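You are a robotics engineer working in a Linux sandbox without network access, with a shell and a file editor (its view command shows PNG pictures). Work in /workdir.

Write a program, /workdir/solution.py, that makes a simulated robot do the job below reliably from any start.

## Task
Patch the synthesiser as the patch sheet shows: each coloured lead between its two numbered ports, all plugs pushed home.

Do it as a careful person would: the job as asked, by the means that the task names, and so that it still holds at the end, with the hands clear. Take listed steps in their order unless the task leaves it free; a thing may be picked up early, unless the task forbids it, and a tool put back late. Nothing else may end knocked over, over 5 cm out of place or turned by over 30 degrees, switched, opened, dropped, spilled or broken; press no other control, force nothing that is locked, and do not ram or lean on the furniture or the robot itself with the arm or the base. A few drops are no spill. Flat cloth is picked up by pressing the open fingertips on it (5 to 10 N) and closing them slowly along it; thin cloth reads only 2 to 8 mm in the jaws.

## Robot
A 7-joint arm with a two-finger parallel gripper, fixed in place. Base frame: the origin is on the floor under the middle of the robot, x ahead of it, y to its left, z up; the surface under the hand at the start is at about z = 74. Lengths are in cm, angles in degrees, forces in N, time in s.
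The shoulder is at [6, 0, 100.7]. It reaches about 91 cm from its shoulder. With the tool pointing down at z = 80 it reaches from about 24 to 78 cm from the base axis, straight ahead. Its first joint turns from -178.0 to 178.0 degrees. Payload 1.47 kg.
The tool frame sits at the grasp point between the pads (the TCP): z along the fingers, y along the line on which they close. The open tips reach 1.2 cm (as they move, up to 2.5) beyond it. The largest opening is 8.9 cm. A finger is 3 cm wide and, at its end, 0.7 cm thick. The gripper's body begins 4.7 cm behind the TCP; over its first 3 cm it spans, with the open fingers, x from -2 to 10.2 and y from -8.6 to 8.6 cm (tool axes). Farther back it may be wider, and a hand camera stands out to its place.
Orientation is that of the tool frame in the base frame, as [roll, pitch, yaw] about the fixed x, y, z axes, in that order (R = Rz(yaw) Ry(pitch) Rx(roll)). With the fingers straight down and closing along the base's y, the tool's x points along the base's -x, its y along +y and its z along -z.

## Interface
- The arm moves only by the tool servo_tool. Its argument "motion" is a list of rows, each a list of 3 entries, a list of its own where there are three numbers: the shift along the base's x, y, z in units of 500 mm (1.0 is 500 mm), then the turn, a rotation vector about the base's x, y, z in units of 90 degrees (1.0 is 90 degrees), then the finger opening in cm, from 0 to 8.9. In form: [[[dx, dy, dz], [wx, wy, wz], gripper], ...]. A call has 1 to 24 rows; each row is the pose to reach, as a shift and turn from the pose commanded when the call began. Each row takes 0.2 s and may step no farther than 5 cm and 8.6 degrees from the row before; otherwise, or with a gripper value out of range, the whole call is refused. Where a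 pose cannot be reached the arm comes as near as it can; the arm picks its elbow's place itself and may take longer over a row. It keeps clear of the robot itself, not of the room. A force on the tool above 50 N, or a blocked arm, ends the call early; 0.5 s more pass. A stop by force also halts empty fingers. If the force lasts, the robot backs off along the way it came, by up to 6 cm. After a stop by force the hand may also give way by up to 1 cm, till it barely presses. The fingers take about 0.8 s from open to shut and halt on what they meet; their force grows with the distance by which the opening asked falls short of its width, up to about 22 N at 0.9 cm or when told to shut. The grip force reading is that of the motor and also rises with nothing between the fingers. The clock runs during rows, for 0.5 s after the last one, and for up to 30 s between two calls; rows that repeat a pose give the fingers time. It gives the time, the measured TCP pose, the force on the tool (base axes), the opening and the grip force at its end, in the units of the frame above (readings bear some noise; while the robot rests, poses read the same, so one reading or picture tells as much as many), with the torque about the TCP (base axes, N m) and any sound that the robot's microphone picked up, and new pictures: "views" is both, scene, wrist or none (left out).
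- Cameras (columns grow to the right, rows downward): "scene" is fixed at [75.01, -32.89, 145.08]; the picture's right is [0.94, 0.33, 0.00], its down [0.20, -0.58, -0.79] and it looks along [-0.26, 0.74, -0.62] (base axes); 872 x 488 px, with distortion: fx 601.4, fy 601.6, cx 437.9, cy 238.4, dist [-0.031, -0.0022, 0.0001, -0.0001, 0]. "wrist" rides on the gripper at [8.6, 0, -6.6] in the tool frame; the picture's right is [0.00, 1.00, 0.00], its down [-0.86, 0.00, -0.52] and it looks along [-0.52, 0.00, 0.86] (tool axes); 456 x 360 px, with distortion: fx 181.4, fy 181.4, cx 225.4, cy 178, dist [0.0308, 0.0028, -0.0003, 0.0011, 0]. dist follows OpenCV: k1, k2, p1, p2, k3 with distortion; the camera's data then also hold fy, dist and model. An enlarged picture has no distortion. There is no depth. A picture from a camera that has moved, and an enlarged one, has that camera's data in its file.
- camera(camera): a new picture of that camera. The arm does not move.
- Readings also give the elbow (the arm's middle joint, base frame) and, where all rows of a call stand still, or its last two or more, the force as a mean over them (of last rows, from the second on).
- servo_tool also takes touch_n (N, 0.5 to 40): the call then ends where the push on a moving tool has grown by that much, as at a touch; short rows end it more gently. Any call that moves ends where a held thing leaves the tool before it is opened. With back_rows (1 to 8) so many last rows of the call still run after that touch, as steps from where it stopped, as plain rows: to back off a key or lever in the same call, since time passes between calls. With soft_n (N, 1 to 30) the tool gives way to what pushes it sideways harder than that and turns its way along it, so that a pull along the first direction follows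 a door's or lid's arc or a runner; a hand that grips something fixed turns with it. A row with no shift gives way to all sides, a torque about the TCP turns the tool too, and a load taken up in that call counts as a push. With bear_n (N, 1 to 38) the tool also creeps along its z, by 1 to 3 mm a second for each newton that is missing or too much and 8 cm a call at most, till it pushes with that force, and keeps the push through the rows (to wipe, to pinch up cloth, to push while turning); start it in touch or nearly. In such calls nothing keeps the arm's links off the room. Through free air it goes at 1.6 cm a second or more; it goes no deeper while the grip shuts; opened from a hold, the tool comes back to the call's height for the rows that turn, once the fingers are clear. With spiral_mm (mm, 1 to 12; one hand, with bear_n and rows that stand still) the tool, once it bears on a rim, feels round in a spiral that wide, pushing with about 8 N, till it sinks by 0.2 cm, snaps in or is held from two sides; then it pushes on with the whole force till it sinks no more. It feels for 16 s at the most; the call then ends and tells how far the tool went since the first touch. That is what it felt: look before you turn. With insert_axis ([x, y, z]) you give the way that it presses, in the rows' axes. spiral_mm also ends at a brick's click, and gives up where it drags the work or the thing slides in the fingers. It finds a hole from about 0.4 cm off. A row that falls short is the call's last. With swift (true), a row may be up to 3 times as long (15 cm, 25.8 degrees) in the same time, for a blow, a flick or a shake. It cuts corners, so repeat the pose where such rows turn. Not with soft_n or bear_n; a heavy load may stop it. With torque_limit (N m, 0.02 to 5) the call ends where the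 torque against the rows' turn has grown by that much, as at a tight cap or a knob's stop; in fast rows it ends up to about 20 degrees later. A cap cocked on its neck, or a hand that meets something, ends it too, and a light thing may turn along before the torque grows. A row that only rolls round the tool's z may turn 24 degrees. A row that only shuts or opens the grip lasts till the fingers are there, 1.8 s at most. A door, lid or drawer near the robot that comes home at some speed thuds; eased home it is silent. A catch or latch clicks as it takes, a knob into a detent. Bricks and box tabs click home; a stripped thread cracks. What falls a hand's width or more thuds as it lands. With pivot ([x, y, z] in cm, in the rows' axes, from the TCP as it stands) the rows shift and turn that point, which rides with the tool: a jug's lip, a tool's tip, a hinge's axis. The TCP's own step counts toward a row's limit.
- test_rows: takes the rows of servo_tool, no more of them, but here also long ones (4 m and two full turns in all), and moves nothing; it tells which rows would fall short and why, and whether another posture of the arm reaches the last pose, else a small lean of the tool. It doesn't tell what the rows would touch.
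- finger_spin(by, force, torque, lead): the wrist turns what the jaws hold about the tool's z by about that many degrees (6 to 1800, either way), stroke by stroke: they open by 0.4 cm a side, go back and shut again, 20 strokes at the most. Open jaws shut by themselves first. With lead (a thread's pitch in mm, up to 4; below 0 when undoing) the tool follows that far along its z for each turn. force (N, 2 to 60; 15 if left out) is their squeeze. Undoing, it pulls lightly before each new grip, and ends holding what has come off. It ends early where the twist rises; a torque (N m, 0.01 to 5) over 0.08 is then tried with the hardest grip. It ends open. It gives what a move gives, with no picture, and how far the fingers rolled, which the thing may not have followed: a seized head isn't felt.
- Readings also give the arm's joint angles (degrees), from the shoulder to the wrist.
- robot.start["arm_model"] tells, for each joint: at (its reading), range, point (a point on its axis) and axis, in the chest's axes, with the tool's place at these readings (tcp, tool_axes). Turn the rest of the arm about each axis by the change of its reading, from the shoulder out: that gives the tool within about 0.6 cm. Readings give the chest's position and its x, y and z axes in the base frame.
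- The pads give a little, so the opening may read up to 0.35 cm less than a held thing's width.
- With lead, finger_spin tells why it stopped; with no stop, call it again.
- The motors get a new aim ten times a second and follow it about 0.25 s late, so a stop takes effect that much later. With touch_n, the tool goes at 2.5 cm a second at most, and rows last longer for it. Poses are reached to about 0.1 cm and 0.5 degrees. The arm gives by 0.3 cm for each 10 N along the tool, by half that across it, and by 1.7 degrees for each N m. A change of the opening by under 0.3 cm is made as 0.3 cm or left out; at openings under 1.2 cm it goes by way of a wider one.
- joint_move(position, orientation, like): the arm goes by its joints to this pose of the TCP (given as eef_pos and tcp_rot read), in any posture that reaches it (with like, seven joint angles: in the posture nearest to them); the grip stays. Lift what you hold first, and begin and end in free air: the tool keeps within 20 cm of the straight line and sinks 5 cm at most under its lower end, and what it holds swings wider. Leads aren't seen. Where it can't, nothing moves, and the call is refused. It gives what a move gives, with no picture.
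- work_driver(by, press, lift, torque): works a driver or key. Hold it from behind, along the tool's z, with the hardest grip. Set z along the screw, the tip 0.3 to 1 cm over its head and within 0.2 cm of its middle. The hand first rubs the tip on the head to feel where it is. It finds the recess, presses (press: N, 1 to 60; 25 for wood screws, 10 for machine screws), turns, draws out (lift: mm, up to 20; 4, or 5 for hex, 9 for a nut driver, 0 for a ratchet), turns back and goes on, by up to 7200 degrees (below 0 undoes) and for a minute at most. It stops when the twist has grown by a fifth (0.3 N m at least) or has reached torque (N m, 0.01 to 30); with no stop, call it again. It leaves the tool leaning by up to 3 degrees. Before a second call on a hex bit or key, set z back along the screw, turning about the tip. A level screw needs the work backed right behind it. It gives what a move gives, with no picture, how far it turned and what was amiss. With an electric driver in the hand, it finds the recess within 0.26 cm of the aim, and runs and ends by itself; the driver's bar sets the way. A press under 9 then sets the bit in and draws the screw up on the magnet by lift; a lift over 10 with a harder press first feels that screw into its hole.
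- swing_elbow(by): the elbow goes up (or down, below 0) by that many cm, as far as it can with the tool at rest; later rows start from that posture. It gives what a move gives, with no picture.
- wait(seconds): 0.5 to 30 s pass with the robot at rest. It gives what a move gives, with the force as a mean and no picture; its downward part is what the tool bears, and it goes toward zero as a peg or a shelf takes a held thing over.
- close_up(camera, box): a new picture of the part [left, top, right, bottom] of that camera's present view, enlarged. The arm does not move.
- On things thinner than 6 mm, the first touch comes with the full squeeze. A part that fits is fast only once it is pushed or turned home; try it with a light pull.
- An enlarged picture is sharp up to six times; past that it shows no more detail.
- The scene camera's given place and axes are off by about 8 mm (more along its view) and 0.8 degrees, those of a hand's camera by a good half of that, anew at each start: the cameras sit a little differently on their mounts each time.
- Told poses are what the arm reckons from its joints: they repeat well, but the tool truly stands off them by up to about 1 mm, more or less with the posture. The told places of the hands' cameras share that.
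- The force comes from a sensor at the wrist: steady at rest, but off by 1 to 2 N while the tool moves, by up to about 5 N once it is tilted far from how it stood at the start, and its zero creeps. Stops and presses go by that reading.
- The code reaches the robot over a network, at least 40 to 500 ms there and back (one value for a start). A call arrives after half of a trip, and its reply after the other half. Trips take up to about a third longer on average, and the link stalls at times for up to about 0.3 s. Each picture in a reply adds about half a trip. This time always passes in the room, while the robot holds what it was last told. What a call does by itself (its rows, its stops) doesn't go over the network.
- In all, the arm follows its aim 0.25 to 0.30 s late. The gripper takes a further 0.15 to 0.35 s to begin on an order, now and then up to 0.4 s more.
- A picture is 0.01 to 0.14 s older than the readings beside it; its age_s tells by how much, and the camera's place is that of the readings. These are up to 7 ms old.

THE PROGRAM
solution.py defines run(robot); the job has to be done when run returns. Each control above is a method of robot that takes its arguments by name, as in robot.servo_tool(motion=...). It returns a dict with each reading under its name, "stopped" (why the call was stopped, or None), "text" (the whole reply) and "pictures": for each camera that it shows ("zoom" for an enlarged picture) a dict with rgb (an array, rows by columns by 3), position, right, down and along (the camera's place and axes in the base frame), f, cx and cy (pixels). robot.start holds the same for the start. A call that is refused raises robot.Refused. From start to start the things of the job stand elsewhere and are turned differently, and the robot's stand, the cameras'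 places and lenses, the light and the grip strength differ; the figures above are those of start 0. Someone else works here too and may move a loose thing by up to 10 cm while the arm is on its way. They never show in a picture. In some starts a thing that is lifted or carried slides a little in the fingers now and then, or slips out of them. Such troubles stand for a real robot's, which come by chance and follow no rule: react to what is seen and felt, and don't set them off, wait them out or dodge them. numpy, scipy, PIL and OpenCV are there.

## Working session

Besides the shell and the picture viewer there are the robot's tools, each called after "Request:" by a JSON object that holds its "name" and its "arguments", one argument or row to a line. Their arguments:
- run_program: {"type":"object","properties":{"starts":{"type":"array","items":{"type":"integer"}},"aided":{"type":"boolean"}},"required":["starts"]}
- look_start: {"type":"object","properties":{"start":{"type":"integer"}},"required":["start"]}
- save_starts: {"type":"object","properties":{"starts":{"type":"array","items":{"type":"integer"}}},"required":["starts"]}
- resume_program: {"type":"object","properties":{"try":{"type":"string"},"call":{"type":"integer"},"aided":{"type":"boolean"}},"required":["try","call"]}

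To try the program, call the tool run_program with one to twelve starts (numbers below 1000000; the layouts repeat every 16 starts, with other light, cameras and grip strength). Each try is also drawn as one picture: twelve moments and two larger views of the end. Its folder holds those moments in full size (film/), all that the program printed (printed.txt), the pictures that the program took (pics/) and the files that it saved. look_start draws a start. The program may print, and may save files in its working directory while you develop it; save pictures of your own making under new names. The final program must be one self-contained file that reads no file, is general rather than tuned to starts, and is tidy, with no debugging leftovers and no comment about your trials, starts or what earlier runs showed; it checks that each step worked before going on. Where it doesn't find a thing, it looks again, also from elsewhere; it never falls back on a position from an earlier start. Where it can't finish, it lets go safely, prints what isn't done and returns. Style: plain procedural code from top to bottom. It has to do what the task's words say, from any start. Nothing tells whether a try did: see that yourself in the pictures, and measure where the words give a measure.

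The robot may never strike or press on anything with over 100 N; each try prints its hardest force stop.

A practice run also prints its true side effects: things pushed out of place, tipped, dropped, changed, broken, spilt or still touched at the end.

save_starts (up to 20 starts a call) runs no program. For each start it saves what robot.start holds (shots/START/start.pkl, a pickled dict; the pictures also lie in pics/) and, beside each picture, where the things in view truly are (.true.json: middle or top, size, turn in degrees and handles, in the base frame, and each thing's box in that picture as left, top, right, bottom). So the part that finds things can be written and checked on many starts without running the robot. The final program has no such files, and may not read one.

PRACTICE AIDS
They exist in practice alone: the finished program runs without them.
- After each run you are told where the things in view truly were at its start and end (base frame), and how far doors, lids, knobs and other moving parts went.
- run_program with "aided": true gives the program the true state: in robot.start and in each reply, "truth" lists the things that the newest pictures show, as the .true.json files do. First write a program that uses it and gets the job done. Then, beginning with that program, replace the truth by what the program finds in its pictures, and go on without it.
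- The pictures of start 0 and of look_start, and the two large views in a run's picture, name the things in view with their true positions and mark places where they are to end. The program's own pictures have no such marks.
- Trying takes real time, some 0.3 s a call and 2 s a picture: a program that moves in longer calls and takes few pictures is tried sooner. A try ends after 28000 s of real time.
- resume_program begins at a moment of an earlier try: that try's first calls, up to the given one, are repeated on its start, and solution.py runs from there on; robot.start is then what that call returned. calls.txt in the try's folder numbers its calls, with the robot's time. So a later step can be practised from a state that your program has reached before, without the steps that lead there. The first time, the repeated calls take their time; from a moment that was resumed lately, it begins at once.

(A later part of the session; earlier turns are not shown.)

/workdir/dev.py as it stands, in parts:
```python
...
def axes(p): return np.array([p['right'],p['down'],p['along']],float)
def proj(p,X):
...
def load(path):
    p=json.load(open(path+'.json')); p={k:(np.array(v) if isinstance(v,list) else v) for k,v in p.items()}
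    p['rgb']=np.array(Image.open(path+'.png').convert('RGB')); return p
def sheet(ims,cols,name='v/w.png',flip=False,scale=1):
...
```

View /workdir/v/w.png

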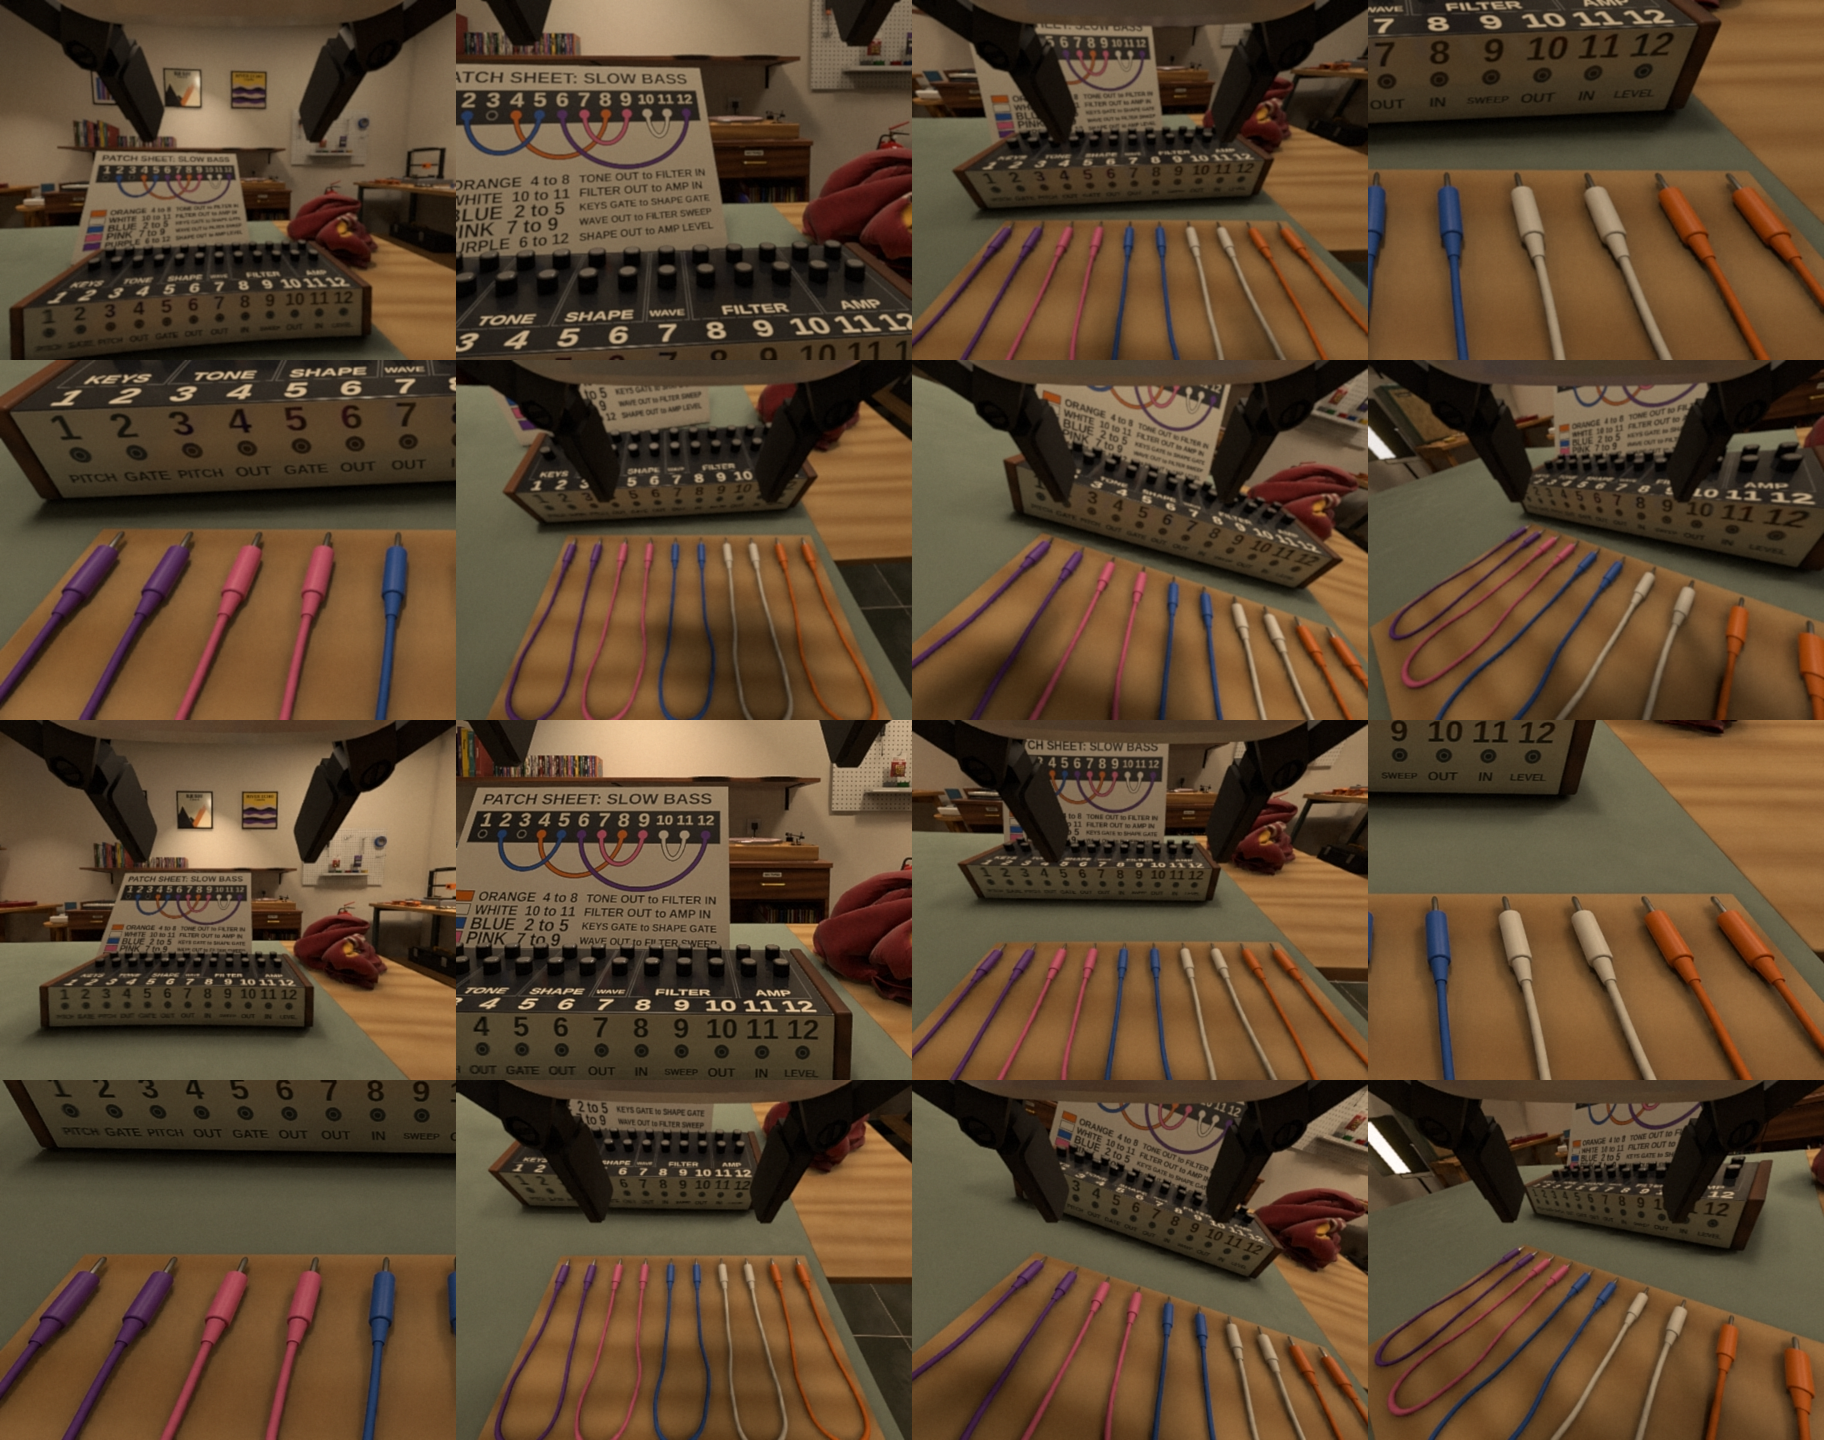

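Request:
{"name": "run_program", "arguments": {
  "starts": [8,9,10,11,12,13,14,15],
  "aided": true
}}

```text
start 8: the program ran to its end; ended at 18 s after 10 calls; force stops 0; side effects: none; picture: runs/004_start8/film.png
truly, at the start (base frame, cm): orange synth lead middle [31.9, -39.3, 74.7]; orange synth plug middle [42.2, -41.1, 74.9], turned 90.0 degrees; orange synth plug middle [42.2, -37.4, 74.9], turned 90.0 degrees; white synth lead middle [31.8, -31.9, 74.7]; white synth plug middle [42.2, -33.7, 74.9], turned 90.0 degrees; white synth plug middle [42.2, -30.0, 74.9], turned 90.0 degrees; blue synth lead middle [31.8, -24.5, 74.7]; blue synth plug middle [42.2, -26.3, 74.9], turned 90.0 degrees; blue synth plug middle [42.2, -22.6, 74.9], turned 90.0 degrees; pink synth lead middle [31.8, -17.1, 74.7]; pink synth plug middle [42.2, -18.9, 74.9], turned 90.0 degrees; pink synth plug middle [42.2, -15.2, 74.9], turned 90.0 degrees; purple synth lead middle [31.8, -9.7, 74.7]; purple synth plug middle [42.2, -11.5, 74.9], turned 90.0 degrees; purple synth plug middle [42.2, -7.8, 74.9], turned 90.0 degrees; patchable synthesiser middle [59.2, -18.7, 77.9], turned -79.0 degrees
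truly, at the end (base frame, cm): orange synth lead middle [31.9, -39.3, 74.7]; orange synth plug middle [42.2, -41.1, 74.9], turned 90.0 degrees; orange synth plug middle [42.2, -37.4, 74.9], turned 90.0 degrees; white synth lead middle [31.8, -31.9, 74.7]; white synth plug middle [42.2, -33.7, 74.9], turned 90.0 degrees; white synth plug middle [42.2, -30.0, 74.9], turned 90.0 degrees; blue synth lead middle [31.8, -24.5, 74.7]; blue synth plug middle [42.2, -26.3, 74.9], turned 90.0 degrees; blue synth plug middle [42.2, -22.6, 74.9], turned 90.0 degrees; pink synth lead middle [31.8, -17.1, 74.7]; pink synth plug middle [42.2, -18.9, 74.9], turned 90.0 degrees; pink synth plug middle [42.2, -15.2, 74.9], turned 90.0 degrees; purple synth lead middle [31.8, -9.7, 74.7]; purple synth plug middle [42.2, -11.5, 74.9], turned 90.0 degrees; purple synth plug middle [42.2, -7.8, 74.9], turned 90.0 degrees; lead board middle [34.5, -24.5, 74.2], turned 90.0 degrees

start 9: the program ran to its end; ended at 19 s after 10 calls; force stops 0; side effects: none; picture: runs/004_start9/film.png
truly, at the start (base frame, cm): orange synth lead middle [60.9, 5.3, 74.7]; orange synth plug middle [69.5, 11.4, 74.9], turned 135.0 degrees; orange synth plug middle [66.9, 14.0, 74.9], turned 135.0 degrees; white synth lead middle [55.7, 10.5, 74.7]; white synth plug middle [64.3, 16.6, 74.9], turned 135.0 degrees; white synth plug middle [61.7, 19.2, 74.9], turned 135.0 degrees; blue synth lead middle [50.4, 15.8, 74.7]; blue synth plug middle [59.1, 21.8, 74.9], turned 135.0 degrees; blue synth plug middle [56.5, 24.4, 74.9], turned 135.0 degrees; pink synth lead middle [45.2, 21.0, 74.7]; pink synth plug middle [53.8, 27.0, 74.9], turned 135.0 degrees; pink synth plug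 middle [51.2, 29.7, 74.9], turned 135.0 degrees; purple synth lead middle [40.0, 26.3, 74.7]; purple synth plug middle [48.6, 32.3, 74.9], turned 135.0 degrees; purple synth plug middle [46.0, 34.9, 74.9], turned 135.0 degrees; patchable synthesiser middle [63.5, 41.6, 77.9], turned -30.0 degrees
truly, at the end (base frame, cm): orange synth lead middle [60.9, 5.3, 74.7]; orange synth plug middle [69.5, 11.4, 74.9], turned 135.0 degrees; orange synth plug middle [66.9, 14.0, 74.9], turned 135.0 degrees; white synth lead middle [55.7, 10.5, 74.7]; white synth plug middle [64.3, 16.6, 74.9], turned 135.0 degrees; white synth plug middle [61.7, 19.2, 74.9], turned 135.0 degrees; blue synth lead middle [50.4, 15.8, 74.7]; blue synth plug middle [59.1, 21.8, 74.9], turned 135.0 degrees; blue synth plug middle [56.5, 24.4, 74.9], turned 135.0 degrees; pink synth lead middle [45.2, 21.0, 74.7]; pink synth plug middle [53.8, 27.0, 74.9], turned 135.0 degrees; pink synth plug middle [51.2, 29.7, 74.9], turned 135.0 degrees; purple synth lead middle [40.0, 26.3, 74.7]; purple synth plug middle [48.6, 32.3, 74.9], turned 135.0 degrees; purple synth plug middle [46.0, 34.9, 74.9], turned 135.0 degrees; lead board middle [52.3, 17.7, 74.2], turned 135.0 degrees

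start 10: the program ran to its end; ended at 16 s after 10 calls; force stops 0; side effects: none; picture: runs/004_start10/film.png
truly, at the start (base frame, cm): orange synth lead middle [39.3, 20.6, 74.7]; orange synth plug middle [45.6, 12.1, 74.9], turned 46.0 degrees; orange synth plug middle [48.1, 14.8, 74.9], turned 46.0 degrees; white synth lead middle [44.4, 26.0, 74.7]; white synth plug middle [50.7, 17.5, 74.9], turned 46.0 degrees; white synth plug middle [53.2, 20.2, 74.9], turned 46.0 degrees; blue synth lead middle [49.5, 31.4, 74.7]; blue synth plug middle [55.8, 22.9, 74.9], turned 46.0 degrees; blue synth plug middle [58.3, 25.6, 74.9], turned 46.0 degrees; pink synth lead middle [54.6, 36.7, 74.7]; pink synth plug middle [60.9, 28.2, 74.9], turned 46.0 degrees; pink synth plug middle [63.4, 30.9, 74.9], turned 46.0 degrees; purple synth lead middle [59.7, 42.1, 74.7]; purple synth plug middle [66.0, 33.6, 74.9], turned 46.0 degrees; purple synth plug middle [68.5, 36.3, 74.9], turned 46.0 degrees; lead board middle [51.4, 29.5, 74.2], turned 46.0 degrees
truly, at the end (base frame, cm): orange synth lead middle [39.3, 20.6, 74.7]; orange synth plug middle [45.6, 12.1, 74.9], turned 46.0 degrees; orange synth plug middle [48.1, 14.8, 74.9], turned 46.0 degrees; white synth lead middle [44.4, 26.0, 74.7]; white synth plug middle [50.7, 17.5, 74.9], turned 46.0 degrees; white synth plug middle [53.2, 20.2, 74.9], turned 46.0 degrees; blue synth lead middle [49.5, 31.4, 74.7]; blue synth plug middle [55.8, 22.9, 74.9], turned 46.0 degrees; blue synth plug middle [58.3, 25.6, 74.9], turned 46.0 degrees; pink synth lead middle [54.6, 36.7, 74.7]; pink synth plug middle [60.9, 28.2, 74.9], turned 46.0 degrees; pink synth plug middle [63.4, 30.9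, 74.9], turned 46.0 degrees; purple synth lead middle [59.7, 42.1, 74.7]; purple synth plug middle [66.0, 33.6, 74.9], turned 46.0 degrees; purple synth plug middle [68.5, 36.3, 74.9], turned 46.0 degrees; lead board middle [51.4, 29.5, 74.2], turned 46.0 degrees

start 11: the program ran to its end; ended at 19 s after 10 calls; force stops 0; side effects: none; picture: runs/004_start11/film.png
truly, at the start (base frame, cm): orange synth lead middle [60.9, -1.7, 74.7]; orange synth plug middle [69.5, 4.3, 74.9], turned 135.0 degrees; orange synth plug middle [66.9, 6.9, 74.9], turned 135.0 degrees; white synth lead middle [55.7, 3.4, 74.7]; white synth plug middle [64.3, 9.5, 74.9], turned 135.0 degrees; white synth plug middle [61.7, 12.1, 74.9], turned 135.0 degrees; blue synth lead middle [50.4, 8.7, 74.7]; blue synth plug middle [59.1, 14.7, 74.9], turned 135.0 degrees; blue synth plug middle [56.5, 17.4, 74.9], turned 135.0 degrees; pink synth lead middle [45.2, 14.0, 74.7]; pink synth plug middle [53.8, 20.0, 74.9], turned 135.0 degrees; pink synth plug middle [51.2, 22.6, 74.9], turned 135.0 degrees; purple synth lead middle [40.0, 19.2, 74.7]; purple synth plug middle [48.6, 25.2, 74.9], turned 135.0 degrees; purple synth plug middle [46.0, 27.8, 74.9], turned 135.0 degrees
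truly, at the end (base frame, cm): orange synth lead middle [60.9, -1.7, 74.7]; orange synth plug middle [69.5, 4.3, 74.9], turned 135.0 degrees; orange synth plug middle [66.9, 6.9, 74.9], turned 135.0 degrees; white synth lead middle [55.7, 3.4, 74.7]; white synth plug middle [64.3, 9.5, 74.9], turned 135.0 degrees; white synth plug middle [61.7, 12.1, 74.9], turned 135.0 degrees; blue synth lead middle [50.4, 8.7, 74.7]; blue synth plug middle [59.1, 14.7, 74.9], turned 135.0 degrees; blue synth plug middle [56.5, 17.4, 74.9], turned 135.0 degrees; pink synth lead middle [45.2, 14.0, 74.7]; pink synth plug middle [53.8, 20.0, 74.9], turned 135.0 degrees; pink synth plug middle [51.2, 22.6, 74.9], turned 135.0 degrees; purple synth lead middle [40.0, 19.2, 74.7]; purple synth plug middle [48.6, 25.2, 74.9], turned 135.0 degrees; purple synth plug middle [46.0, 27.8, 74.9], turned 135.0 degrees; lead board middle [52.3, 10.6, 74.2], turned 135.0 degrees

start 12: the program ran to its end; ended at 18 s after 10 calls; force stops 0; side effects: none; picture: runs/004_start12/film.png
truly, at the start (base frame, cm): orange synth lead middle [61.7, 5.7, 74.7]; orange synth plug middle [70.3, 11.7, 74.9], turned 135.0 degrees; orange synth plug middle [67.7, 14.3, 74.9], turned 135.0 degrees; white synth lead middle [56.4, 10.9, 74.7]; white synth plug middle [65.1, 16.9, 74.9], turned 135.0 degrees; white synth plug middle [62.5, 19.6, 74.9], turned 135.0 degrees; blue synth lead middle [51.2, 16.2, 74.7]; blue synth plug middle [59.9, 22.2, 74.9], turned 135.0 degrees; blue synth plug middle [57.3, 24.8, 74.9], turned 135.0 degrees; pink synth lead middle [46.0, 21.5, 74.7]; pink synth plug middle [54.7, 27.4, 74.9], turned 135.0 degrees; pink synth plug middle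 [52.1, 30.1, 74.9], turned 135.0 degrees; purple synth lead middle [40.8, 26.7, 74.7]; purple synth plug middle [49.5, 32.7, 74.9], turned 135.0 degrees; purple synth plug middle [46.9, 35.3, 74.9], turned 135.0 degrees; lead board middle [53.1, 18.1, 74.2], turned 135.0 degrees
truly, at the end (base frame, cm): orange synth lead middle [61.7, 5.7, 74.7]; orange synth plug middle [70.3, 11.7, 74.9], turned 135.0 degrees; orange synth plug middle [67.7, 14.3, 74.9], turned 135.0 degrees; white synth lead middle [56.4, 10.9, 74.7]; white synth plug middle [65.1, 16.9, 74.9], turned 135.0 degrees; white synth plug middle [62.5, 19.6, 74.9], turned 135.0 degrees; blue synth lead middle [51.2, 16.2, 74.7]; blue synth plug middle [59.9, 22.2, 74.9], turned 135.0 degrees; blue synth plug middle [57.3, 24.8, 74.9], turned 135.0 degrees; pink synth lead middle [46.0, 21.5, 74.7]; pink synth plug middle [54.7, 27.4, 74.9], turned 135.0 degrees; pink synth plug middle [52.1, 30.1, 74.9], turned 135.0 degrees; purple synth lead middle [40.8, 26.7, 74.7]; purple synth plug middle [49.5, 32.7, 74.9], turned 135.0 degrees; purple synth plug middle [46.9, 35.3, 74.9], turned 135.0 degrees; lead board middle [53.1, 18.1, 74.2], turned 135.0 degrees

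start 13: the program ran to its end; ended at 22 s after 10 calls; force stops 0; side effects: none; picture: runs/004_start13/film.png
truly, at the start (base frame, cm): orange synth lead middle [58.5, 2.5, 74.7]; orange synth plug middle [67.0, 8.6, 74.9], turned 136.0 degrees; orange synth plug middle [64.4, 11.1, 74.9], turned 136.0 degrees; white synth lead middle [53.1, 7.6, 74.7]; white synth plug middle [61.7, 13.7, 74.9], turned 136.0 degrees; white synth plug middle [59.1, 16.3, 74.9], turned 136.0 degrees; blue synth lead middle [47.8, 12.8, 74.7]; blue synth plug middle [56.4, 18.9, 74.9], turned 136.0 degrees; blue synth plug middle [53.8, 21.5, 74.9], turned 136.0 degrees; pink synth lead middle [42.5, 18.0, 74.7]; pink synth plug middle [51.1, 24.1, 74.9], turned 136.0 degrees; pink synth plug middle [48.5, 26.7, 74.9], turned 136.0 degrees; purple synth lead middle [37.3, 23.1, 74.7]; purple synth plug middle [45.8, 29.3, 74.9], turned 136.0 degrees; purple synth plug middle [43.2, 31.8, 74.9], turned 136.0 degrees; lead board middle [49.7, 14.7, 74.2], turned 136.0 degrees
truly, at the end (base frame, cm): orange synth lead middle [58.5, 2.5, 74.7]; orange synth plug middle [67.0, 8.6, 74.9], turned 136.0 degrees; orange synth plug middle [64.4, 11.1, 74.9], turned 136.0 degrees; white synth lead middle [53.1, 7.6, 74.7]; white synth plug middle [61.7, 13.7, 74.9], turned 136.0 degrees; white synth plug middle [59.1, 16.3, 74.9], turned 136.0 degrees; blue synth lead middle [47.8, 12.8, 74.7]; blue synth plug middle [56.4, 18.9, 74.9], turned 136.0 degrees; blue synth plug middle [53.8, 21.5, 74.9], turned 136.0 degrees; pink synth lead middle [42.5, 18.0, 74.7]; pink synth plug middle [51.1, 24.1, 74.9], turned 136.0 degrees; pink synth plug middle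 [48.5, 26.7, 74.9], turned 136.0 degrees; purple synth lead middle [37.3, 23.1, 74.7]; purple synth plug middle [45.8, 29.3, 74.9], turned 136.0 degrees; purple synth plug middle [43.2, 31.8, 74.9], turned 136.0 degrees; lead board middle [49.7, 14.7, 74.2], turned 136.0 degrees

start 14: the program ran to its end; ended at 23 s after 10 calls; force stops 0; side effects: none; picture: runs/004_start14/film.png
truly, at the start (base frame, cm): orange synth lead middle [60.9, 5.3, 74.7]; orange synth plug middle [69.5, 11.3, 74.9], turned 135.0 degrees; orange synth plug middle [66.9, 14.0, 74.9], turned 135.0 degrees; white synth lead middle [55.7, 10.5, 74.7]; white synth plug middle [64.3, 16.6, 74.9], turned 135.0 degrees; white synth plug middle [61.7, 19.2, 74.9], turned 135.0 degrees; blue synth lead middle [50.4, 15.8, 74.7]; blue synth plug middle [59.1, 21.8, 74.9], turned 135.0 degrees; blue synth plug middle [56.5, 24.4, 74.9], turned 135.0 degrees; pink synth lead middle [45.2, 21.0, 74.7]; pink synth plug middle [53.8, 27.0, 74.9], turned 135.0 degrees; pink synth plug middle [51.2, 29.7, 74.9], turned 135.0 degrees; purple synth lead middle [40.0, 26.3, 74.7]; purple synth plug middle [48.6, 32.3, 74.9], turned 135.0 degrees; purple synth plug middle [46.0, 34.9, 74.9], turned 135.0 degrees; lead board middle [52.3, 17.7, 74.2], turned 135.0 degrees
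truly, at the end (base frame, cm): orange synth lead middle [60.9, 5.3, 74.7]; orange synth plug middle [69.5, 11.3, 74.9], turned 135.0 degrees; orange synth plug middle [66.9, 14.0, 74.9], turned 135.0 degrees; white synth lead middle [55.7, 10.5, 74.7]; white synth plug middle [64.3, 16.6, 74.9], turned 135.0 degrees; white synth plug middle [61.7, 19.2, 74.9], turned 135.0 degrees; blue synth lead middle [50.4, 15.8, 74.7]; blue synth plug middle [59.1, 21.8, 74.9], turned 135.0 degrees; blue synth plug middle [56.5, 24.4, 74.9], turned 135.0 degrees; pink synth lead middle [45.2, 21.0, 74.7]; pink synth plug middle [53.8, 27.0, 74.9], turned 135.0 degrees; pink synth plug middle [51.2, 29.7, 74.9], turned 135.0 degrees; purple synth lead middle [40.0, 26.3, 74.7]; purple synth plug middle [48.6, 32.3, 74.9], turned 135.0 degrees; purple synth plug middle [46.0, 34.9, 74.9], turned 135.0 degrees; lead board middle [52.3, 17.7, 74.2], turned 135.0 degrees

start 15: the program ran to its end; ended at 15 s after 10 calls; force stops 0; side effects: none; picture: runs/004_start15/film.png
truly, at the start (base frame, cm): orange synth lead middle [33.5, 32.3, 74.7]; orange synth plug middle [43.9, 30.8, 74.9], turned 92.0 degrees; orange synth plug middle [43.7, 34.4, 74.9], turned 92.0 degrees; white synth lead middle [33.2, 39.6, 74.7]; white synth plug middle [43.6, 38.2, 74.9], turned 92.0 degrees; white synth plug middle [43.5, 41.8, 74.9], turned 92.0 degrees; blue synth lead middle [33.0, 47.1, 74.7]; blue synth plug middle [43.4, 45.5, 74.9], turned 92.0 degrees; blue synth plug middle [43.3, 49.2, 74.9], turned 92.0 degrees; pink synth lead middle [32.7, 54.5, 74.7]; pink synth plug middle [43.1, 52.9, 74.9], turned 92.0 degrees; pink synth plug middle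 [43.0, 56.6, 74.9], turned 92.0 degrees; purple synth lead middle [32.5, 61.9, 74.7]; purple synth plug middle [42.9, 60.3, 74.9], turned 92.0 degrees; purple synth plug middle [42.8, 64.0, 74.9], turned 92.0 degrees; red tour t-shirt middle [80.0, 14.9, 78.1], its own corners (two of the hem, then the upper outer ends) [[93.6, 10.6, 74.2], [80.0, 13.1, 74.1], [88.6, 22.6, 74.3], [87.0, 7.1, 74.1]], the middle of its top edge [66.1, 15.8, 74.9], 13% lying open
truly, at the end (base frame, cm): orange synth lead middle [33.5, 32.3, 74.7]; orange synth plug middle [43.9, 30.8, 74.9], turned 92.0 degrees; orange synth plug middle [43.7, 34.4, 74.9], turned 92.0 degrees; white synth lead middle [33.2, 39.6, 74.7]; white synth plug middle [43.6, 38.2, 74.9], turned 92.0 degrees; white synth plug middle [43.5, 41.8, 74.9], turned 92.0 degrees; blue synth lead middle [33.0, 47.1, 74.7]; blue synth plug middle [43.4, 45.5, 74.9], turned 92.0 degrees; blue synth plug middle [43.3, 49.2, 74.9], turned 92.0 degrees; pink synth lead middle [32.7, 54.5, 74.7]; pink synth plug middle [43.1, 52.9, 74.9], turned 92.0 degrees; pink synth plug middle [43.0, 56.6, 74.9], turned 92.0 degrees; purple synth lead middle [32.5, 61.9, 74.7]; purple synth plug middle [42.9, 60.3, 74.9], turned 92.0 degrees; purple synth plug middle [42.8, 64.0, 74.9], turned 92.0 degrees; lead board middle [35.6, 47.1, 74.2], turned 92.0 degrees
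```

```bash
cd /workdir
cat > t1.py <<'EOF'
from dev import *
import time
from scipy.optimize import least_squares
PITCH=3.2
def logs(s): return pickle.load(open(f'runs/{"003" if s<8 else "004"}_start{s}/log.pkl','rb'))
def unit(h): h=np.radians(h); return np.array([np.cos(h),np.sin(h),0.]),np.array([np.sin(h),-np.cos(h),0.])
UP=np.array([0,0,1.])
def warp(p,img,o,a,b,w,h,res):
    xs=(np.arange(int(round(w/res))+1))*res-w/2; ys=(np.arange(int(round(h/res))+1))*res-h/2
    X=o+xs[None,:,None]*a+ys[:,None,None]*b
    uv=proj(p,X).astype(np.float32)
    return cv2.remap(img,uv[...,0],uv[...,1],cv2.INTER_LINEAR)
def grey(p): return np.log(p['rgb'].astype(np.float32).mean(2)+8)
def port_score(g,res):
    k=int(1.0/res); y,x=np.mgrid[-k:k+1,-k:k+1]*res; r=np.hypot(x,y); an=np.arctan2(y,x)
    disc=(r<0.45).astype(np.float32); c=cv2.filter2D(g,-1,disc/disc.sum())
    ring=[]
    for q in range(8):
        m=((r>0.68)&(r<0.95)&(np.cos(an-q*np.pi/4)>0.9)).astype(np.float32); ring.append(cv2.filter2D(g,-1,m/m.sum()))
    return np.min(ring,0)-c
def search(p,c,h0):
    g=grey(p); best=(-9,)
    res=0.2
    for h in h0+np.arange(-30,31,2.):
        f,r=unit(h)
        for d in np.arange(3,24,0.5):
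            o=c+d*f; o[2]=77.3
            s=np.clip(port_score(warp(p,g,o,r,-UP,70,4,res),res),-0.1,0.3)
            n=s.shape[1]-176
            t=sum(s[:,16*k:16*k+n] for k in range(12))[5:-5]/12
            j,i=np.unravel_index(t.argmax(),t.shape)
            if t[j,i]>best[0]: best=(t[j,i],o+r*((i+88)*res-35)-UP*((j+5)*res-2),h)
    return best
if __name__=='__main__':
  out={}
  for s in range(16):
    L=logs(s); th=json.load(open(f'shots/{s}/pics/000_scene.true.json'))['things']
    pl=np.array([t['centre'] for t in th if 'plug' in t['name']]); c=pl.mean(0); v=pl[0]-pl[-1]; h=np.degrees(np.arctan2(v[1],v[0]))+90
    t0=time.time()
    b=search(L[2]['pictures']['wrist'],c,h); f,r=unit(h)
    print(s,np.round(b[0],3),np.round(b[1],1),round(b[2]-h),'rel',np.round([(b[1]-c)@f,(b[1]-c)@r],1),round(time.time()-t0,1)); out[s]=b
  pickle.dump(out,open('coarse.pkl','wb'))
EOF
python3 t1.py
```

```text
0 0.297 [63.8 38.9 76.9] 4 rel [ 8.3 -2.6] 0.6
1 0.3 [60.5 29.3 76.7] -2 rel [11.3 -7.4] 0.6
2 0.3 [58.5 36.3 77.5] 0 rel [ 8.5 -1.6] 0.6
3 0.3 [21.  61.5 77.3] -2 rel [14.3 -8.5] 0.6
4 0.3 [50.9 36.7 76.9] -10 rel [ 9.8 -9.4] 0.6
5 0.3 [58.4 25.8 76.7] 6 rel [ 7.4 -6.4] 0.6
6 0.299 [61.3 41.3 77.1] -8 rel [10.4 -5.4] 0.6
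7 0.3 [63.5 31.8 77.1] -2 rel [15.3 -7.1] 0.6
8 0.3 [ 53.  -20.1  77.3] 12 rel [10.8 -4.3] 0.6
9 0.3 [60.7 36.3 77.5] 16 rel [11.4 -7.2] 0.6
10 0.3 [68.3 18.4 77.1] 8 rel [12.1 -3.5] 0.6
11 0.298 [60.6 27.8 77.3] -14 rel [10.3 -6.3] 0.6
12 0.286 [59.3 35.3 76.7] -2 rel [ 8.8 -7.9] 0.6
13 0.3 [57.4 33.1 77.7] 6 rel [10.8 -7.4] 0.6
14 0.3 [62.6 30.  77.3] -8 rel [ 8.3 -1.5] 0.6
15 0.3 [50.2 50.8 76.9] 0 rel [ 7.  -3.2] 0.6
```

```bash
cd /workdir; cat > t2.py <<'EOF'
from t1 import *
co=pickle.load(open('coarse.pkl','rb'))
def fix(p,e):
    A=axes(p); q=dict(p); q['position']=p['position']+e[:3]@A
    B=Rot.from_rotvec(e[3:6],degrees=True).as_matrix()@A
    q['right'],q['down'],q['along']=B; return q
def ports(s,pitch=PITCH):
    f,r=unit(s[3]); return s[:3]+((np.arange(12)-5.5)*pitch)[:,None]*r
def spot(p,s,reach):
    f,r=unit(s[3]); g=grey(p); out=[]; res=0.05
    for k,X in enumerate(ports(s)):
        uv=proj(p,X)
        if (X-p['position'])@p['along']<3 or not(8<uv[0]<448 and 8<uv[1]<352): continue
        w=warp(p,g,X,r,-UP,2+2*reach,2+2*reach,res)
        sc=port_score(w,res)[20:-20,20:-20]
        j,i=np.unravel_index(sc.argmax(),sc.shape)
        if sc[j,i]<0.2 or min(i,j)==0 or max(i,j)==len(sc)-1: continue
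        # centroid refine
        Y=X+r*(i*res-reach)-UP*(j*res-reach)
        for it in range(3):
            w=warp(p,g,Y,r,-UP,1.9,1.9,0.025); y,x=np.mgrid[-38:39,-38:39]*0.025; rr=np.hypot(x,y)
            m=(rr>0.72)&(rr<0.95); cf=np.linalg.lstsq(np.c_[np.ones(m.sum()),x[m],y[m]],w[m],rcond=None)[0]
            d=cf[0]+cf[1]*x+cf[2]*y-w; lv=np.median(d[(rr>0.3)&(rr<0.42)])
            wt=np.clip(d/lv*1.6-0.3,0,1); wt[rr<0.35]=1; wt[rr>0.75]=0
            Y=Y+r*(wt*x).sum()/wt.sum()-UP*(wt*y).sum()/wt.sum()
        out.append((k,proj(p,Y),np.sqrt(wt.sum()*0.025**2/np.pi)))
    return out
if __name__=='__main__':
  R={}
  for st in range(16):
    L=logs(st); pics=[p for r in L for p in r['pictures'].values()]
    s=np.r_[co[st][1],co[st][2]]; e=np.zeros(6)
    for reach in (0.9,0.5,0.4):
        obs=[(p,spot(fix(p,e),s,reach)) for p in pics]; obs=[(p,o) for p,o in obs if o]
        def res(x):
            P=ports(x[:4]); out=[x[4:7]/0.5*0.1,x[7:10]/0.5*0.1]
            for p,o in obs: out.append(((proj(fix(p,x[4:10]),P[[k for k,_,_ in o]])-np.array([u for _,u,_ in o]))*181/p['f']).ravel())
            return np.concatenate(out)
        r=least_squares(res,np.r_[s,e],loss='soft_l1',f_scale=0.3); s=r.x[:4]; e=r.x[4:10]
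    sd=np.sqrt(np.diag(np.linalg.inv(r.jac.T@r.jac)))*0.2
    print(st,np.round(s,2),np.round(e,2),len(r.fun)//2,'rms',np.round(np.sqrt(np.mean(r.fun[6:]**2)),2),'rad',np.round(np.median([q[2] for _,o in obs for q in o]),3))
    R[st]=(s,e)
  print(np.round(sd,3))
  for p,o in obs: print(round(p['f']),len(o),np.round(np.mean((proj(fix(p,e),ports(s)[[k for k,_,_ in o]])-np.array([u for _,u,_ in o]))*181/p['f'],0),2))
  pickle.dump(R,open('ba.pkl','wb'))
EOF
python3 t2.py
```

```text
0 [63.16 39.05 77.48 45.57] [ 0.06  0.12 -0.34  0.5  -0.75  0.15] 70 rms 0.53 rad 0.546
1 [59.98 28.96 77.56 42.66] [ 0.23 -0.26 -0.73  1.16 -0.06 -0.57] 80 rms 0.67 rad 0.553
2 [59.09 36.74 77.39 44.57] [ 0.11 -0.39  0.38  1.35  0.18 -0.08] 78 rms 0.78 rad 0.554
3 [21.92 61.45 77.81 87.52] [-0.65 -0.05 -0.39  0.72  0.47 -0.59] 88 rms 0.8 rad 0.551
4 [50.67 36.15 77.63 35.07] [-0.01 -0.14 -0.75  1.02  0.31 -0.01] 79 rms 0.67 rad 0.564
5 [59.19 25.21 77.49 50.53] [-0.76  0.16 -0.13  1.17  0.11 -0.57] 75 rms 0.8 rad 0.565
6 [60.83 41.45 77.46 35.82] [ 0.25 -0.38 -0.32  0.92  0.23 -0.1 ] 80 rms 0.76 rad 0.556
7 [63.17 32.15 77.65 43.17] [ 0.21 -0.19 -0.27  1.08 -0.53 -0.13] 88 rms 0.61 rad 0.551
8 [ 53.11 -19.9   77.71  11.64] [-0.05 -0.17 -0.16  1.3  -0.3  -0.09] 83 rms 0.76 rad 0.554
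9 [60.49 36.58 77.72 60.66] [ 0.55 -0.09 -0.19  0.74  0.07 -0.35] 74 rms 0.47 rad 0.543
10 [ 68.68  18.14  77.32 -36.38] [ 0.26  0.12  0.25  0.72  0.4  -0.51] 74 rms 0.36 rad 0.572
11 [60.99 28.2  77.48 30.73] [-0.03 -0.06  0.22  1.06 -0.03 -0.34] 78 rms 0.71 rad 0.563
12 [59.16 35.02 77.38 42.37] [ 0.09 -0.28 -0.29  1.21  0.23 -0.64] 79 rms 0.72 rad 0.543
13 [58.04 32.82 77.51 50.89] [-0.52 -0.31  0.66  0.55  0.29 -0.12] 84 rms 0.67 rad 0.547
14 [62.75 30.05 77.45 36.59] [-0.24 -0.51 -0.11  1.51 -0.17 -0.04] 82 rms 0.98 rad 0.561
15 [49.97 50.64 77.47  1.61] [-0.08 -0.42 -0.52  1.85  0.13  0.16] 79 rms 0.93 rad 0.547
[0.038 0.038 0.041 0.087 0.043 0.053 0.02  0.064 0.06  0.052]
181 11 [0.88 0.7 ]
181 12 [-0.85 -0.12]
440 6 [-0.31 -0.4 ]
440 7 [ 0.15 -0.24]
181 10 [0.24 0.14]
181 12 [-0.86  0.07]
181 9 [ 0.77 -0.81]
181 9 [ 0.73 -0.06]
```

```bash
cd /workdir; cat > t3.py <<'EOF'
from t2 import *
R=pickle.load(open('ba.pkl','rb'))
for st in (0,3,8,14,15):
    L=logs(st); pics=[p for r in L for p in r['pictures'].values()]
    s,e=R[st]
    obs=[(p,spot(fix(p,e),s,0.6)) for p in pics]; obs=[(p,o) for p,o in obs if o]
    for mode in range(3):
        def res(x):
            P=ports(x[:4],PITCH+x[10]*(mode>0)); out=[x[4:7]/0.5*0.1,x[7:10]/0.5*0.1,x[10:]*0.01]
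            for p,o in obs:
                q=fix(p,x[4:10])
                if mode>1: q['f']=q['f']*(1+x[11]); q['fy']=q['f']
                out.append(((proj(q,P[[k for k,_,_ in o]])-np.array([u for _,u,_ in o]))*181/p['f']).ravel())
            return np.concatenate(out)
        r=least_squares(res,np.r_[s,e,0,0],loss='soft_l1',f_scale=0.3)
        print(st,mode,np.round(r.x[2:],3),'rms',np.round(np.sqrt(np.mean(r.fun[8:]**2)),2))
    print('   ',[np.round(np.array(L[i]['pictures']['zoom']['position'])-L[2]['pictures']['wrist']['position'],2).tolist() for i in (3,4)])
EOF
python3 t3.py
```

```text
0 0 [ 7.7448e+01  4.5341e+01  6.3000e-02 -6.4000e-02 -4.6300e-01  5.7000e-01
 -7.0700e-01  6.9000e-02  0.0000e+00 -0.0000e+00] rms 1.05
0 1 [ 7.7505e+01  4.5391e+01  1.0000e-02 -9.4000e-02 -3.4600e-01 -4.7200e-01
 -6.0200e-01  1.1400e-01 -1.1000e-01  0.0000e+00] rms 0.28
0 2 [ 7.7498e+01  4.5372e+01  2.6000e-02 -9.2000e-02 -2.5800e-01 -5.0500e-01
 -6.0100e-01  1.1200e-01 -1.1000e-01 -4.0000e-03] rms 0.28
    [[-0.02, 0.02, 0.0], [-0.03, 0.02, 0.01]]
3 0 [ 7.7812e+01  8.7524e+01 -6.4700e-01 -5.1000e-02 -3.9000e-01  7.1700e-01
  4.7400e-01 -5.8900e-01 -0.0000e+00  0.0000e+00] rms 0.8
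3 1 [77.792 88.488 -0.412  0.197 -0.265 -0.292  0.372 -0.151 -0.107 -0.   ] rms 0.55
3 2 [ 7.7683e+01  8.8558e+01 -3.8800e-01  1.8000e-01  2.4800e-01 -5.3800e-01
  3.4600e-01 -1.2600e-01 -1.1100e-01 -1.9000e-02] rms 0.51
    [[-0.05, 0.02, 0.0], [-0.06, 0.04, 0.01]]
8 0 [ 7.7714e+01  1.1643e+01 -5.2000e-02 -1.7100e-01 -1.5600e-01  1.2980e+00
 -3.0200e-01 -8.9000e-02  0.0000e+00  0.0000e+00] rms 0.76
8 1 [ 7.7658e+01  1.1561e+01  5.8000e-02 -4.1000e-02  1.0000e-03  4.8000e-02
 -1.4200e-01  1.0000e-02 -1.0100e-01 -0.0000e+00] rms 0.16
8 2 [ 7.7650e+01  1.1523e+01  6.4000e-02 -4.2000e-02  9.6000e-02  2.8000e-02
 -1.4700e-01  5.0000e-03 -1.0100e-01 -4.0000e-03] rms 0.15
    [[0.01, 0.0, 0.04], [0.01, 0.01, 0.03]]
14 0 [ 7.7480e+01  3.6584e+01 -2.1600e-01 -4.7000e-01 -9.5000e-02  1.4990e+00
 -1.2000e-01 -4.9000e-02 -0.0000e+00 -0.0000e+00] rms 1.01
14 1 [ 7.7633e+01  3.7172e+01  9.0000e-03 -1.4300e-01  1.7700e-01  5.1200e-01
 -8.0000e-02  1.4200e-01 -1.0800e-01  0.0000e+00] rms 0.4
14 2 [ 7.7643e+01  3.7074e+01 -1.3200e-01 -1.9900e-01 -1.3700e-01  7.5500e-01
 -1.3100e-01  1.2000e-01 -1.0100e-01  1.4000e-02] rms 0.39
    [[-0.02, 0.04, 0.01], [-0.02, 0.04, 0.01]]
15 0 [77.462  1.589 -0.08  -0.432 -0.515  1.819  0.106  0.149  0.     0.   ] rms 0.94
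15 1 [ 7.7649e+01  1.4150e+00 -1.2900e-01  1.0800e-01 -1.7900e-01  6.3300e-01
  1.5300e-01  2.5000e-02 -9.5000e-02 -0.0000e+00] rms 0.52
15 2 [ 7.7637e+01  1.4120e+00 -1.0700e-01  8.4000e-02 -3.1600e-01  6.6900e-01
  1.6300e-01  2.4000e-02 -9.5000e-02  7.0000e-03] rms 0.51
    [[0.02, -0.07, -0.05], [0.02, -0.07, -0.04]]
```

```bash
cd /workdir; sed -i 's/^PITCH=3.2/PITCH=3.1/' t1.py; python3 t2.py | head -17; python3 -c "
from t2 import *
R=pickle.load(open('ba.pkl','rb'))
s,e=R[0]; f,r=unit(s[3])
L=logs(0)
ims=[]
for i in (3,4):
    p=fix(L[i]['pictures']['zoom'],e)
    ims.append(warp(p,p['rgb'],s[:3],r,-UP,44,9,0.04))
p=fix(load('runs/002_start0/pics/007_zoom'),e)
ims.append(warp(p,p['rgb'],ports(s)[6]+1.55*r,r,-UP,6,2,0.006))
sheet(ims,1)
"
```

```text
0 [62.53 38.27 77.5  45.36] [ 0.02 -0.12 -0.38 -0.34 -0.59  0.09] 82 rms 0.28 rad 0.535
1 [59.64 28.56 77.67 43.47] [ 0.38  0.07 -0.54  0.24 -0.12 -0.2 ] 80 rms 0.24 rad 0.544
2 [58.75 36.19 77.45 44.84] [-0.08 -0.17  0.6   0.09 -0.01  0.01] 80 rms 0.75 rad 0.544
3 [21.88 60.76 77.8  88.44] [-0.42  0.17 -0.28 -0.2   0.39 -0.17] 88 rms 0.55 rad 0.542
4 [50.42 35.75 77.63 35.87] [ 0.11  0.15 -0.51  0.01  0.26  0.3 ] 79 rms 0.37 rad 0.554
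5 [58.77 24.97 77.66 50.97] [-0.4   0.5   0.07  0.15  0.22 -0.25] 75 rms 0.19 rad 0.556
6 [60.5  41.15 77.65 36.62] [ 0.39 -0.05 -0.15  0.18  0.1   0.22] 80 rms 0.3 rad 0.545
7 [62.63 31.47 77.65 43.65] [ 0.34 -0.09 -0.21  0.22 -0.54  0.06] 89 rms 0.23 rad 0.542
8 [ 52.3  -20.    77.66  11.56] [ 0.06 -0.04 -0.    0.06 -0.14  0.01] 83 rms 0.16 rad 0.544
9 [59.97 35.52 77.62 60.2 ] [ 0.48 -0.32 -0.25 -0.24  0.34 -0.39] 83 rms 0.34 rad 0.533
10 [ 67.76  18.87  77.3  -36.59] [ 0.36 -0.08  0.17 -0.17  0.62 -0.5 ] 83 rms 0.26 rad 0.558
11 [60.62 27.88 77.62 31.56] [ 0.09  0.29  0.39  0.14 -0.25 -0.  ] 78 rms 0.13 rad 0.553
12 [58.83 34.74 77.58 43.18] [ 0.29  0.11 -0.14  0.32  0.13 -0.15] 79 rms 0.25 rad 0.536
13 [57.59 32.41 77.58 51.4 ] [-0.26 -0.04  0.8  -0.44  0.31  0.19] 84 rms 0.15 rad 0.54
14 [62.35 29.84 77.63 37.13] [ 0.03 -0.15  0.16  0.59 -0.07  0.14] 83 rms 0.4 rad 0.549
15 [49.76 50.46 77.65  1.39] [-0.13  0.13 -0.16  0.54  0.16  0.01] 81 rms 0.53 rad 0.539
[0.019 0.025 0.022 0.043 0.029 0.025 0.017 0.071 0.039 0.024]
```

View /workdir/v/w.png

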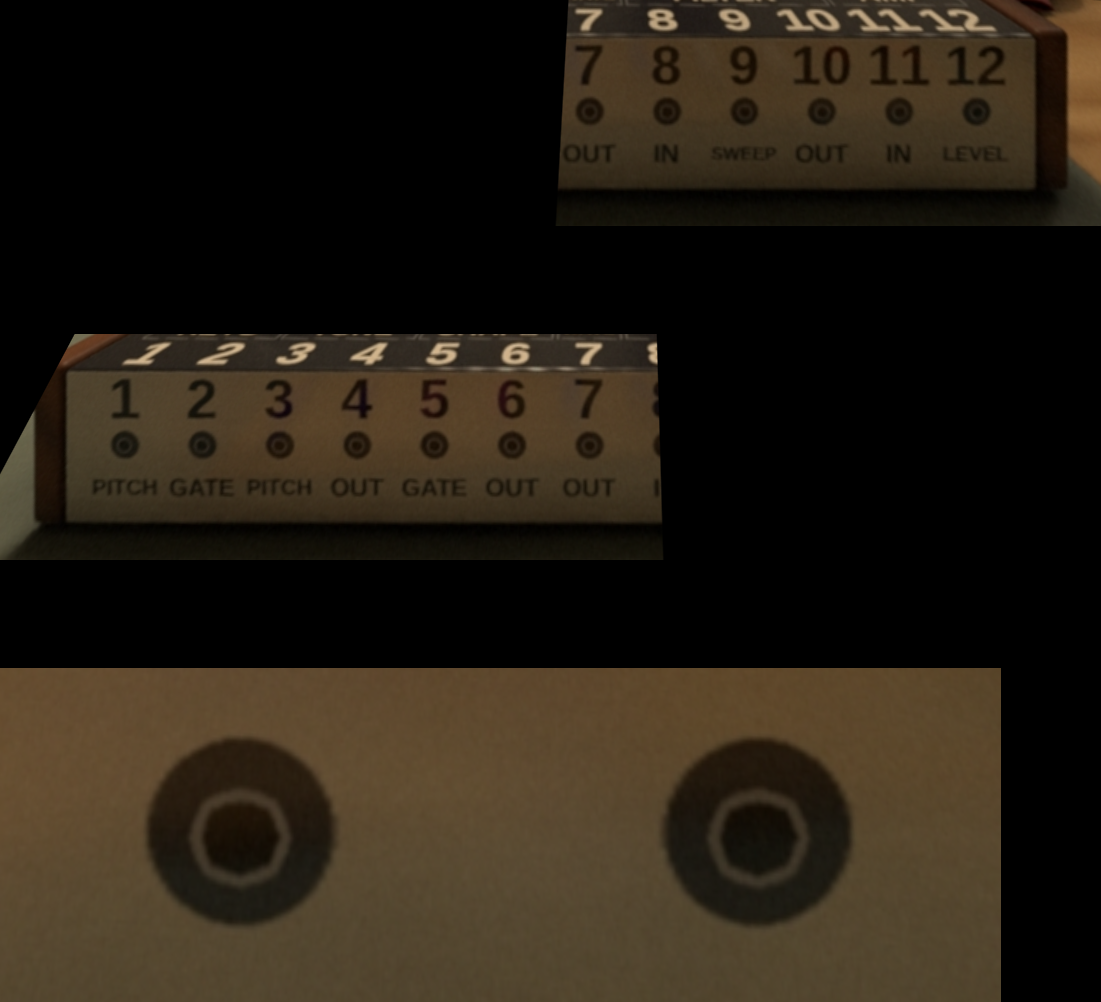

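```bash
cd /workdir
cat > solution.py <<'EOF'
import numpy as np, pickle, time
from scipy.spatial.transform import Rotation as Rot
UP=np.array([0,0,1.])
def unit(h): h=np.radians(h); return np.array([np.cos(h),np.sin(h),0.]),np.array([np.sin(h),-np.cos(h),0.])
def tool_rot(heading, tilt=0.0, roll=0.0):
    return Rot.from_euler('ZXY', [heading, roll, -tilt], degrees=True) * Rot.from_matrix(np.diag([-1.,1,-1]))

def run(robot):
    st = robot.start
    log=[]; out=open('out.txt','w')
    cur=[st]
    def pose(): return np.array(cur[0]['eef_pos']),Rot.from_euler('xyz',cur[0]['tcp_rot'],degrees=True)
    def move(p, R, grip, still=1, step=4, **kw):
        p0,R0=pose()
        d=np.array(p)-p0; w=(R*R0.inv()).as_rotvec(degrees=True)
        n=int(max(np.linalg.norm(d)/step,np.linalg.norm(w)/7))+1
        rows=[[list(d*k/n/50),list(w*k/n/90),grip] for k in range(1,n+1)]
        r=robot.servo_tool(motion=rows+rows[-1:]*still,**kw); cur[0]=r
        print(r['stopped'],r['clock'],np.round(np.array(r['eef_pos'])-p,2),r['force'],r['torque'],r['grip_width'],r['grasp_force'],file=out)
        log.append(r)
        return r
    def zoom(box):
        log.append(robot.close_up(camera='wrist',box=box))
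    th=st['truth']
    pl=np.array([t['centre'] for t in th if 'plug' in t['name']])
    c=pl.mean(0)
    v=pl[0]-pl[-1]
    h=np.degrees(np.arctan2(v[1],v[0]))+90
    f,r_=unit(h)
    az=np.degrees(np.arctan2(c[1],c[0]-6))
    cur[0]=robot.joint_move(position=list(c+[0,0,15]-3*f),orientation=list(tool_rot(h,10).as_euler('xyz',degrees=True)),like=[az,10,0,100,0,30,170])
    S=np.array([62.53,38.27,77.58]); H=45.36; F,Rr=unit(H)
    R=tool_rot(h,10)
    P=c+r_*(-1.85); P[2]=74.95
    nose=P+1.1*f
    g=nose-1.9*f-R.apply([0,0,2.45]); g[2]=78.0
    move(g+2*UP,R,2.3,views='wrist')
    move(g-1.5*UP,R,2.3,step=0.15,still=0,touch_n=3)
    print(cur[0]['text'],file=out)
    p,_=pose()
    move(p+0.12*UP,R,2.3)
    p,_=pose()
    move(p,R,0.0,still=4,views='wrist')
    print(cur[0]['text'],file=out)
    p,R0=pose()
    N=R0.inv().apply(nose-p); print('N',N,file=out)
    zoom([188,205,264,265])
    move(p+3*UP,R,0.0)
    zoom([188,205,264,265])
    port=S+Rr*(2-6.5)*3.1
    R=tool_rot(H,10)
    t=port-R.apply(N)
    move(t-2.2*F,R,0.0,still=2,views='both')
    move(t-2.2*F,R,0.0,still=2)
    zoom([188,205,264,265])
    for d in np.arange(-1.6,1.2,0.15):
        p,_=pose()
        rr=robot.servo_tool(motion=[[list(F*(0.6 if d<-1.55 else 0.15)/50),[0,0,0],0.0]]*3); cur[0]=rr
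        e=np.array(rr['eef_pos'])-t; fo=np.array(rr['force'])
        print('%.2f'%d,np.round([e@F,e@Rr,e[2]],2),np.round([fo@F,fo@Rr,fo[2]],1),rr['stopped'],[l for l in rr['text'].split('\n') if 'sound' in l or 'click' in l],file=out)
        if abs(d+1.45)<0.01 or abs(d+0.7)<0.01: zoom([188,205,264,265])
        if fo@F<-38: break
    zoom([188,205,264,265])
    p,_=pose()
    move(p-0.3*F,R,0.0)
    p,_=pose()
    move(p,R,2.2,still=3,views='both')
    zoom([188,205,264,265])
    move(p+5*UP-1*F,R,2.2,views='both')
    pickle.dump(log,open('log.pkl','wb')); out.close()
EOF
```

```text
(no output)
```

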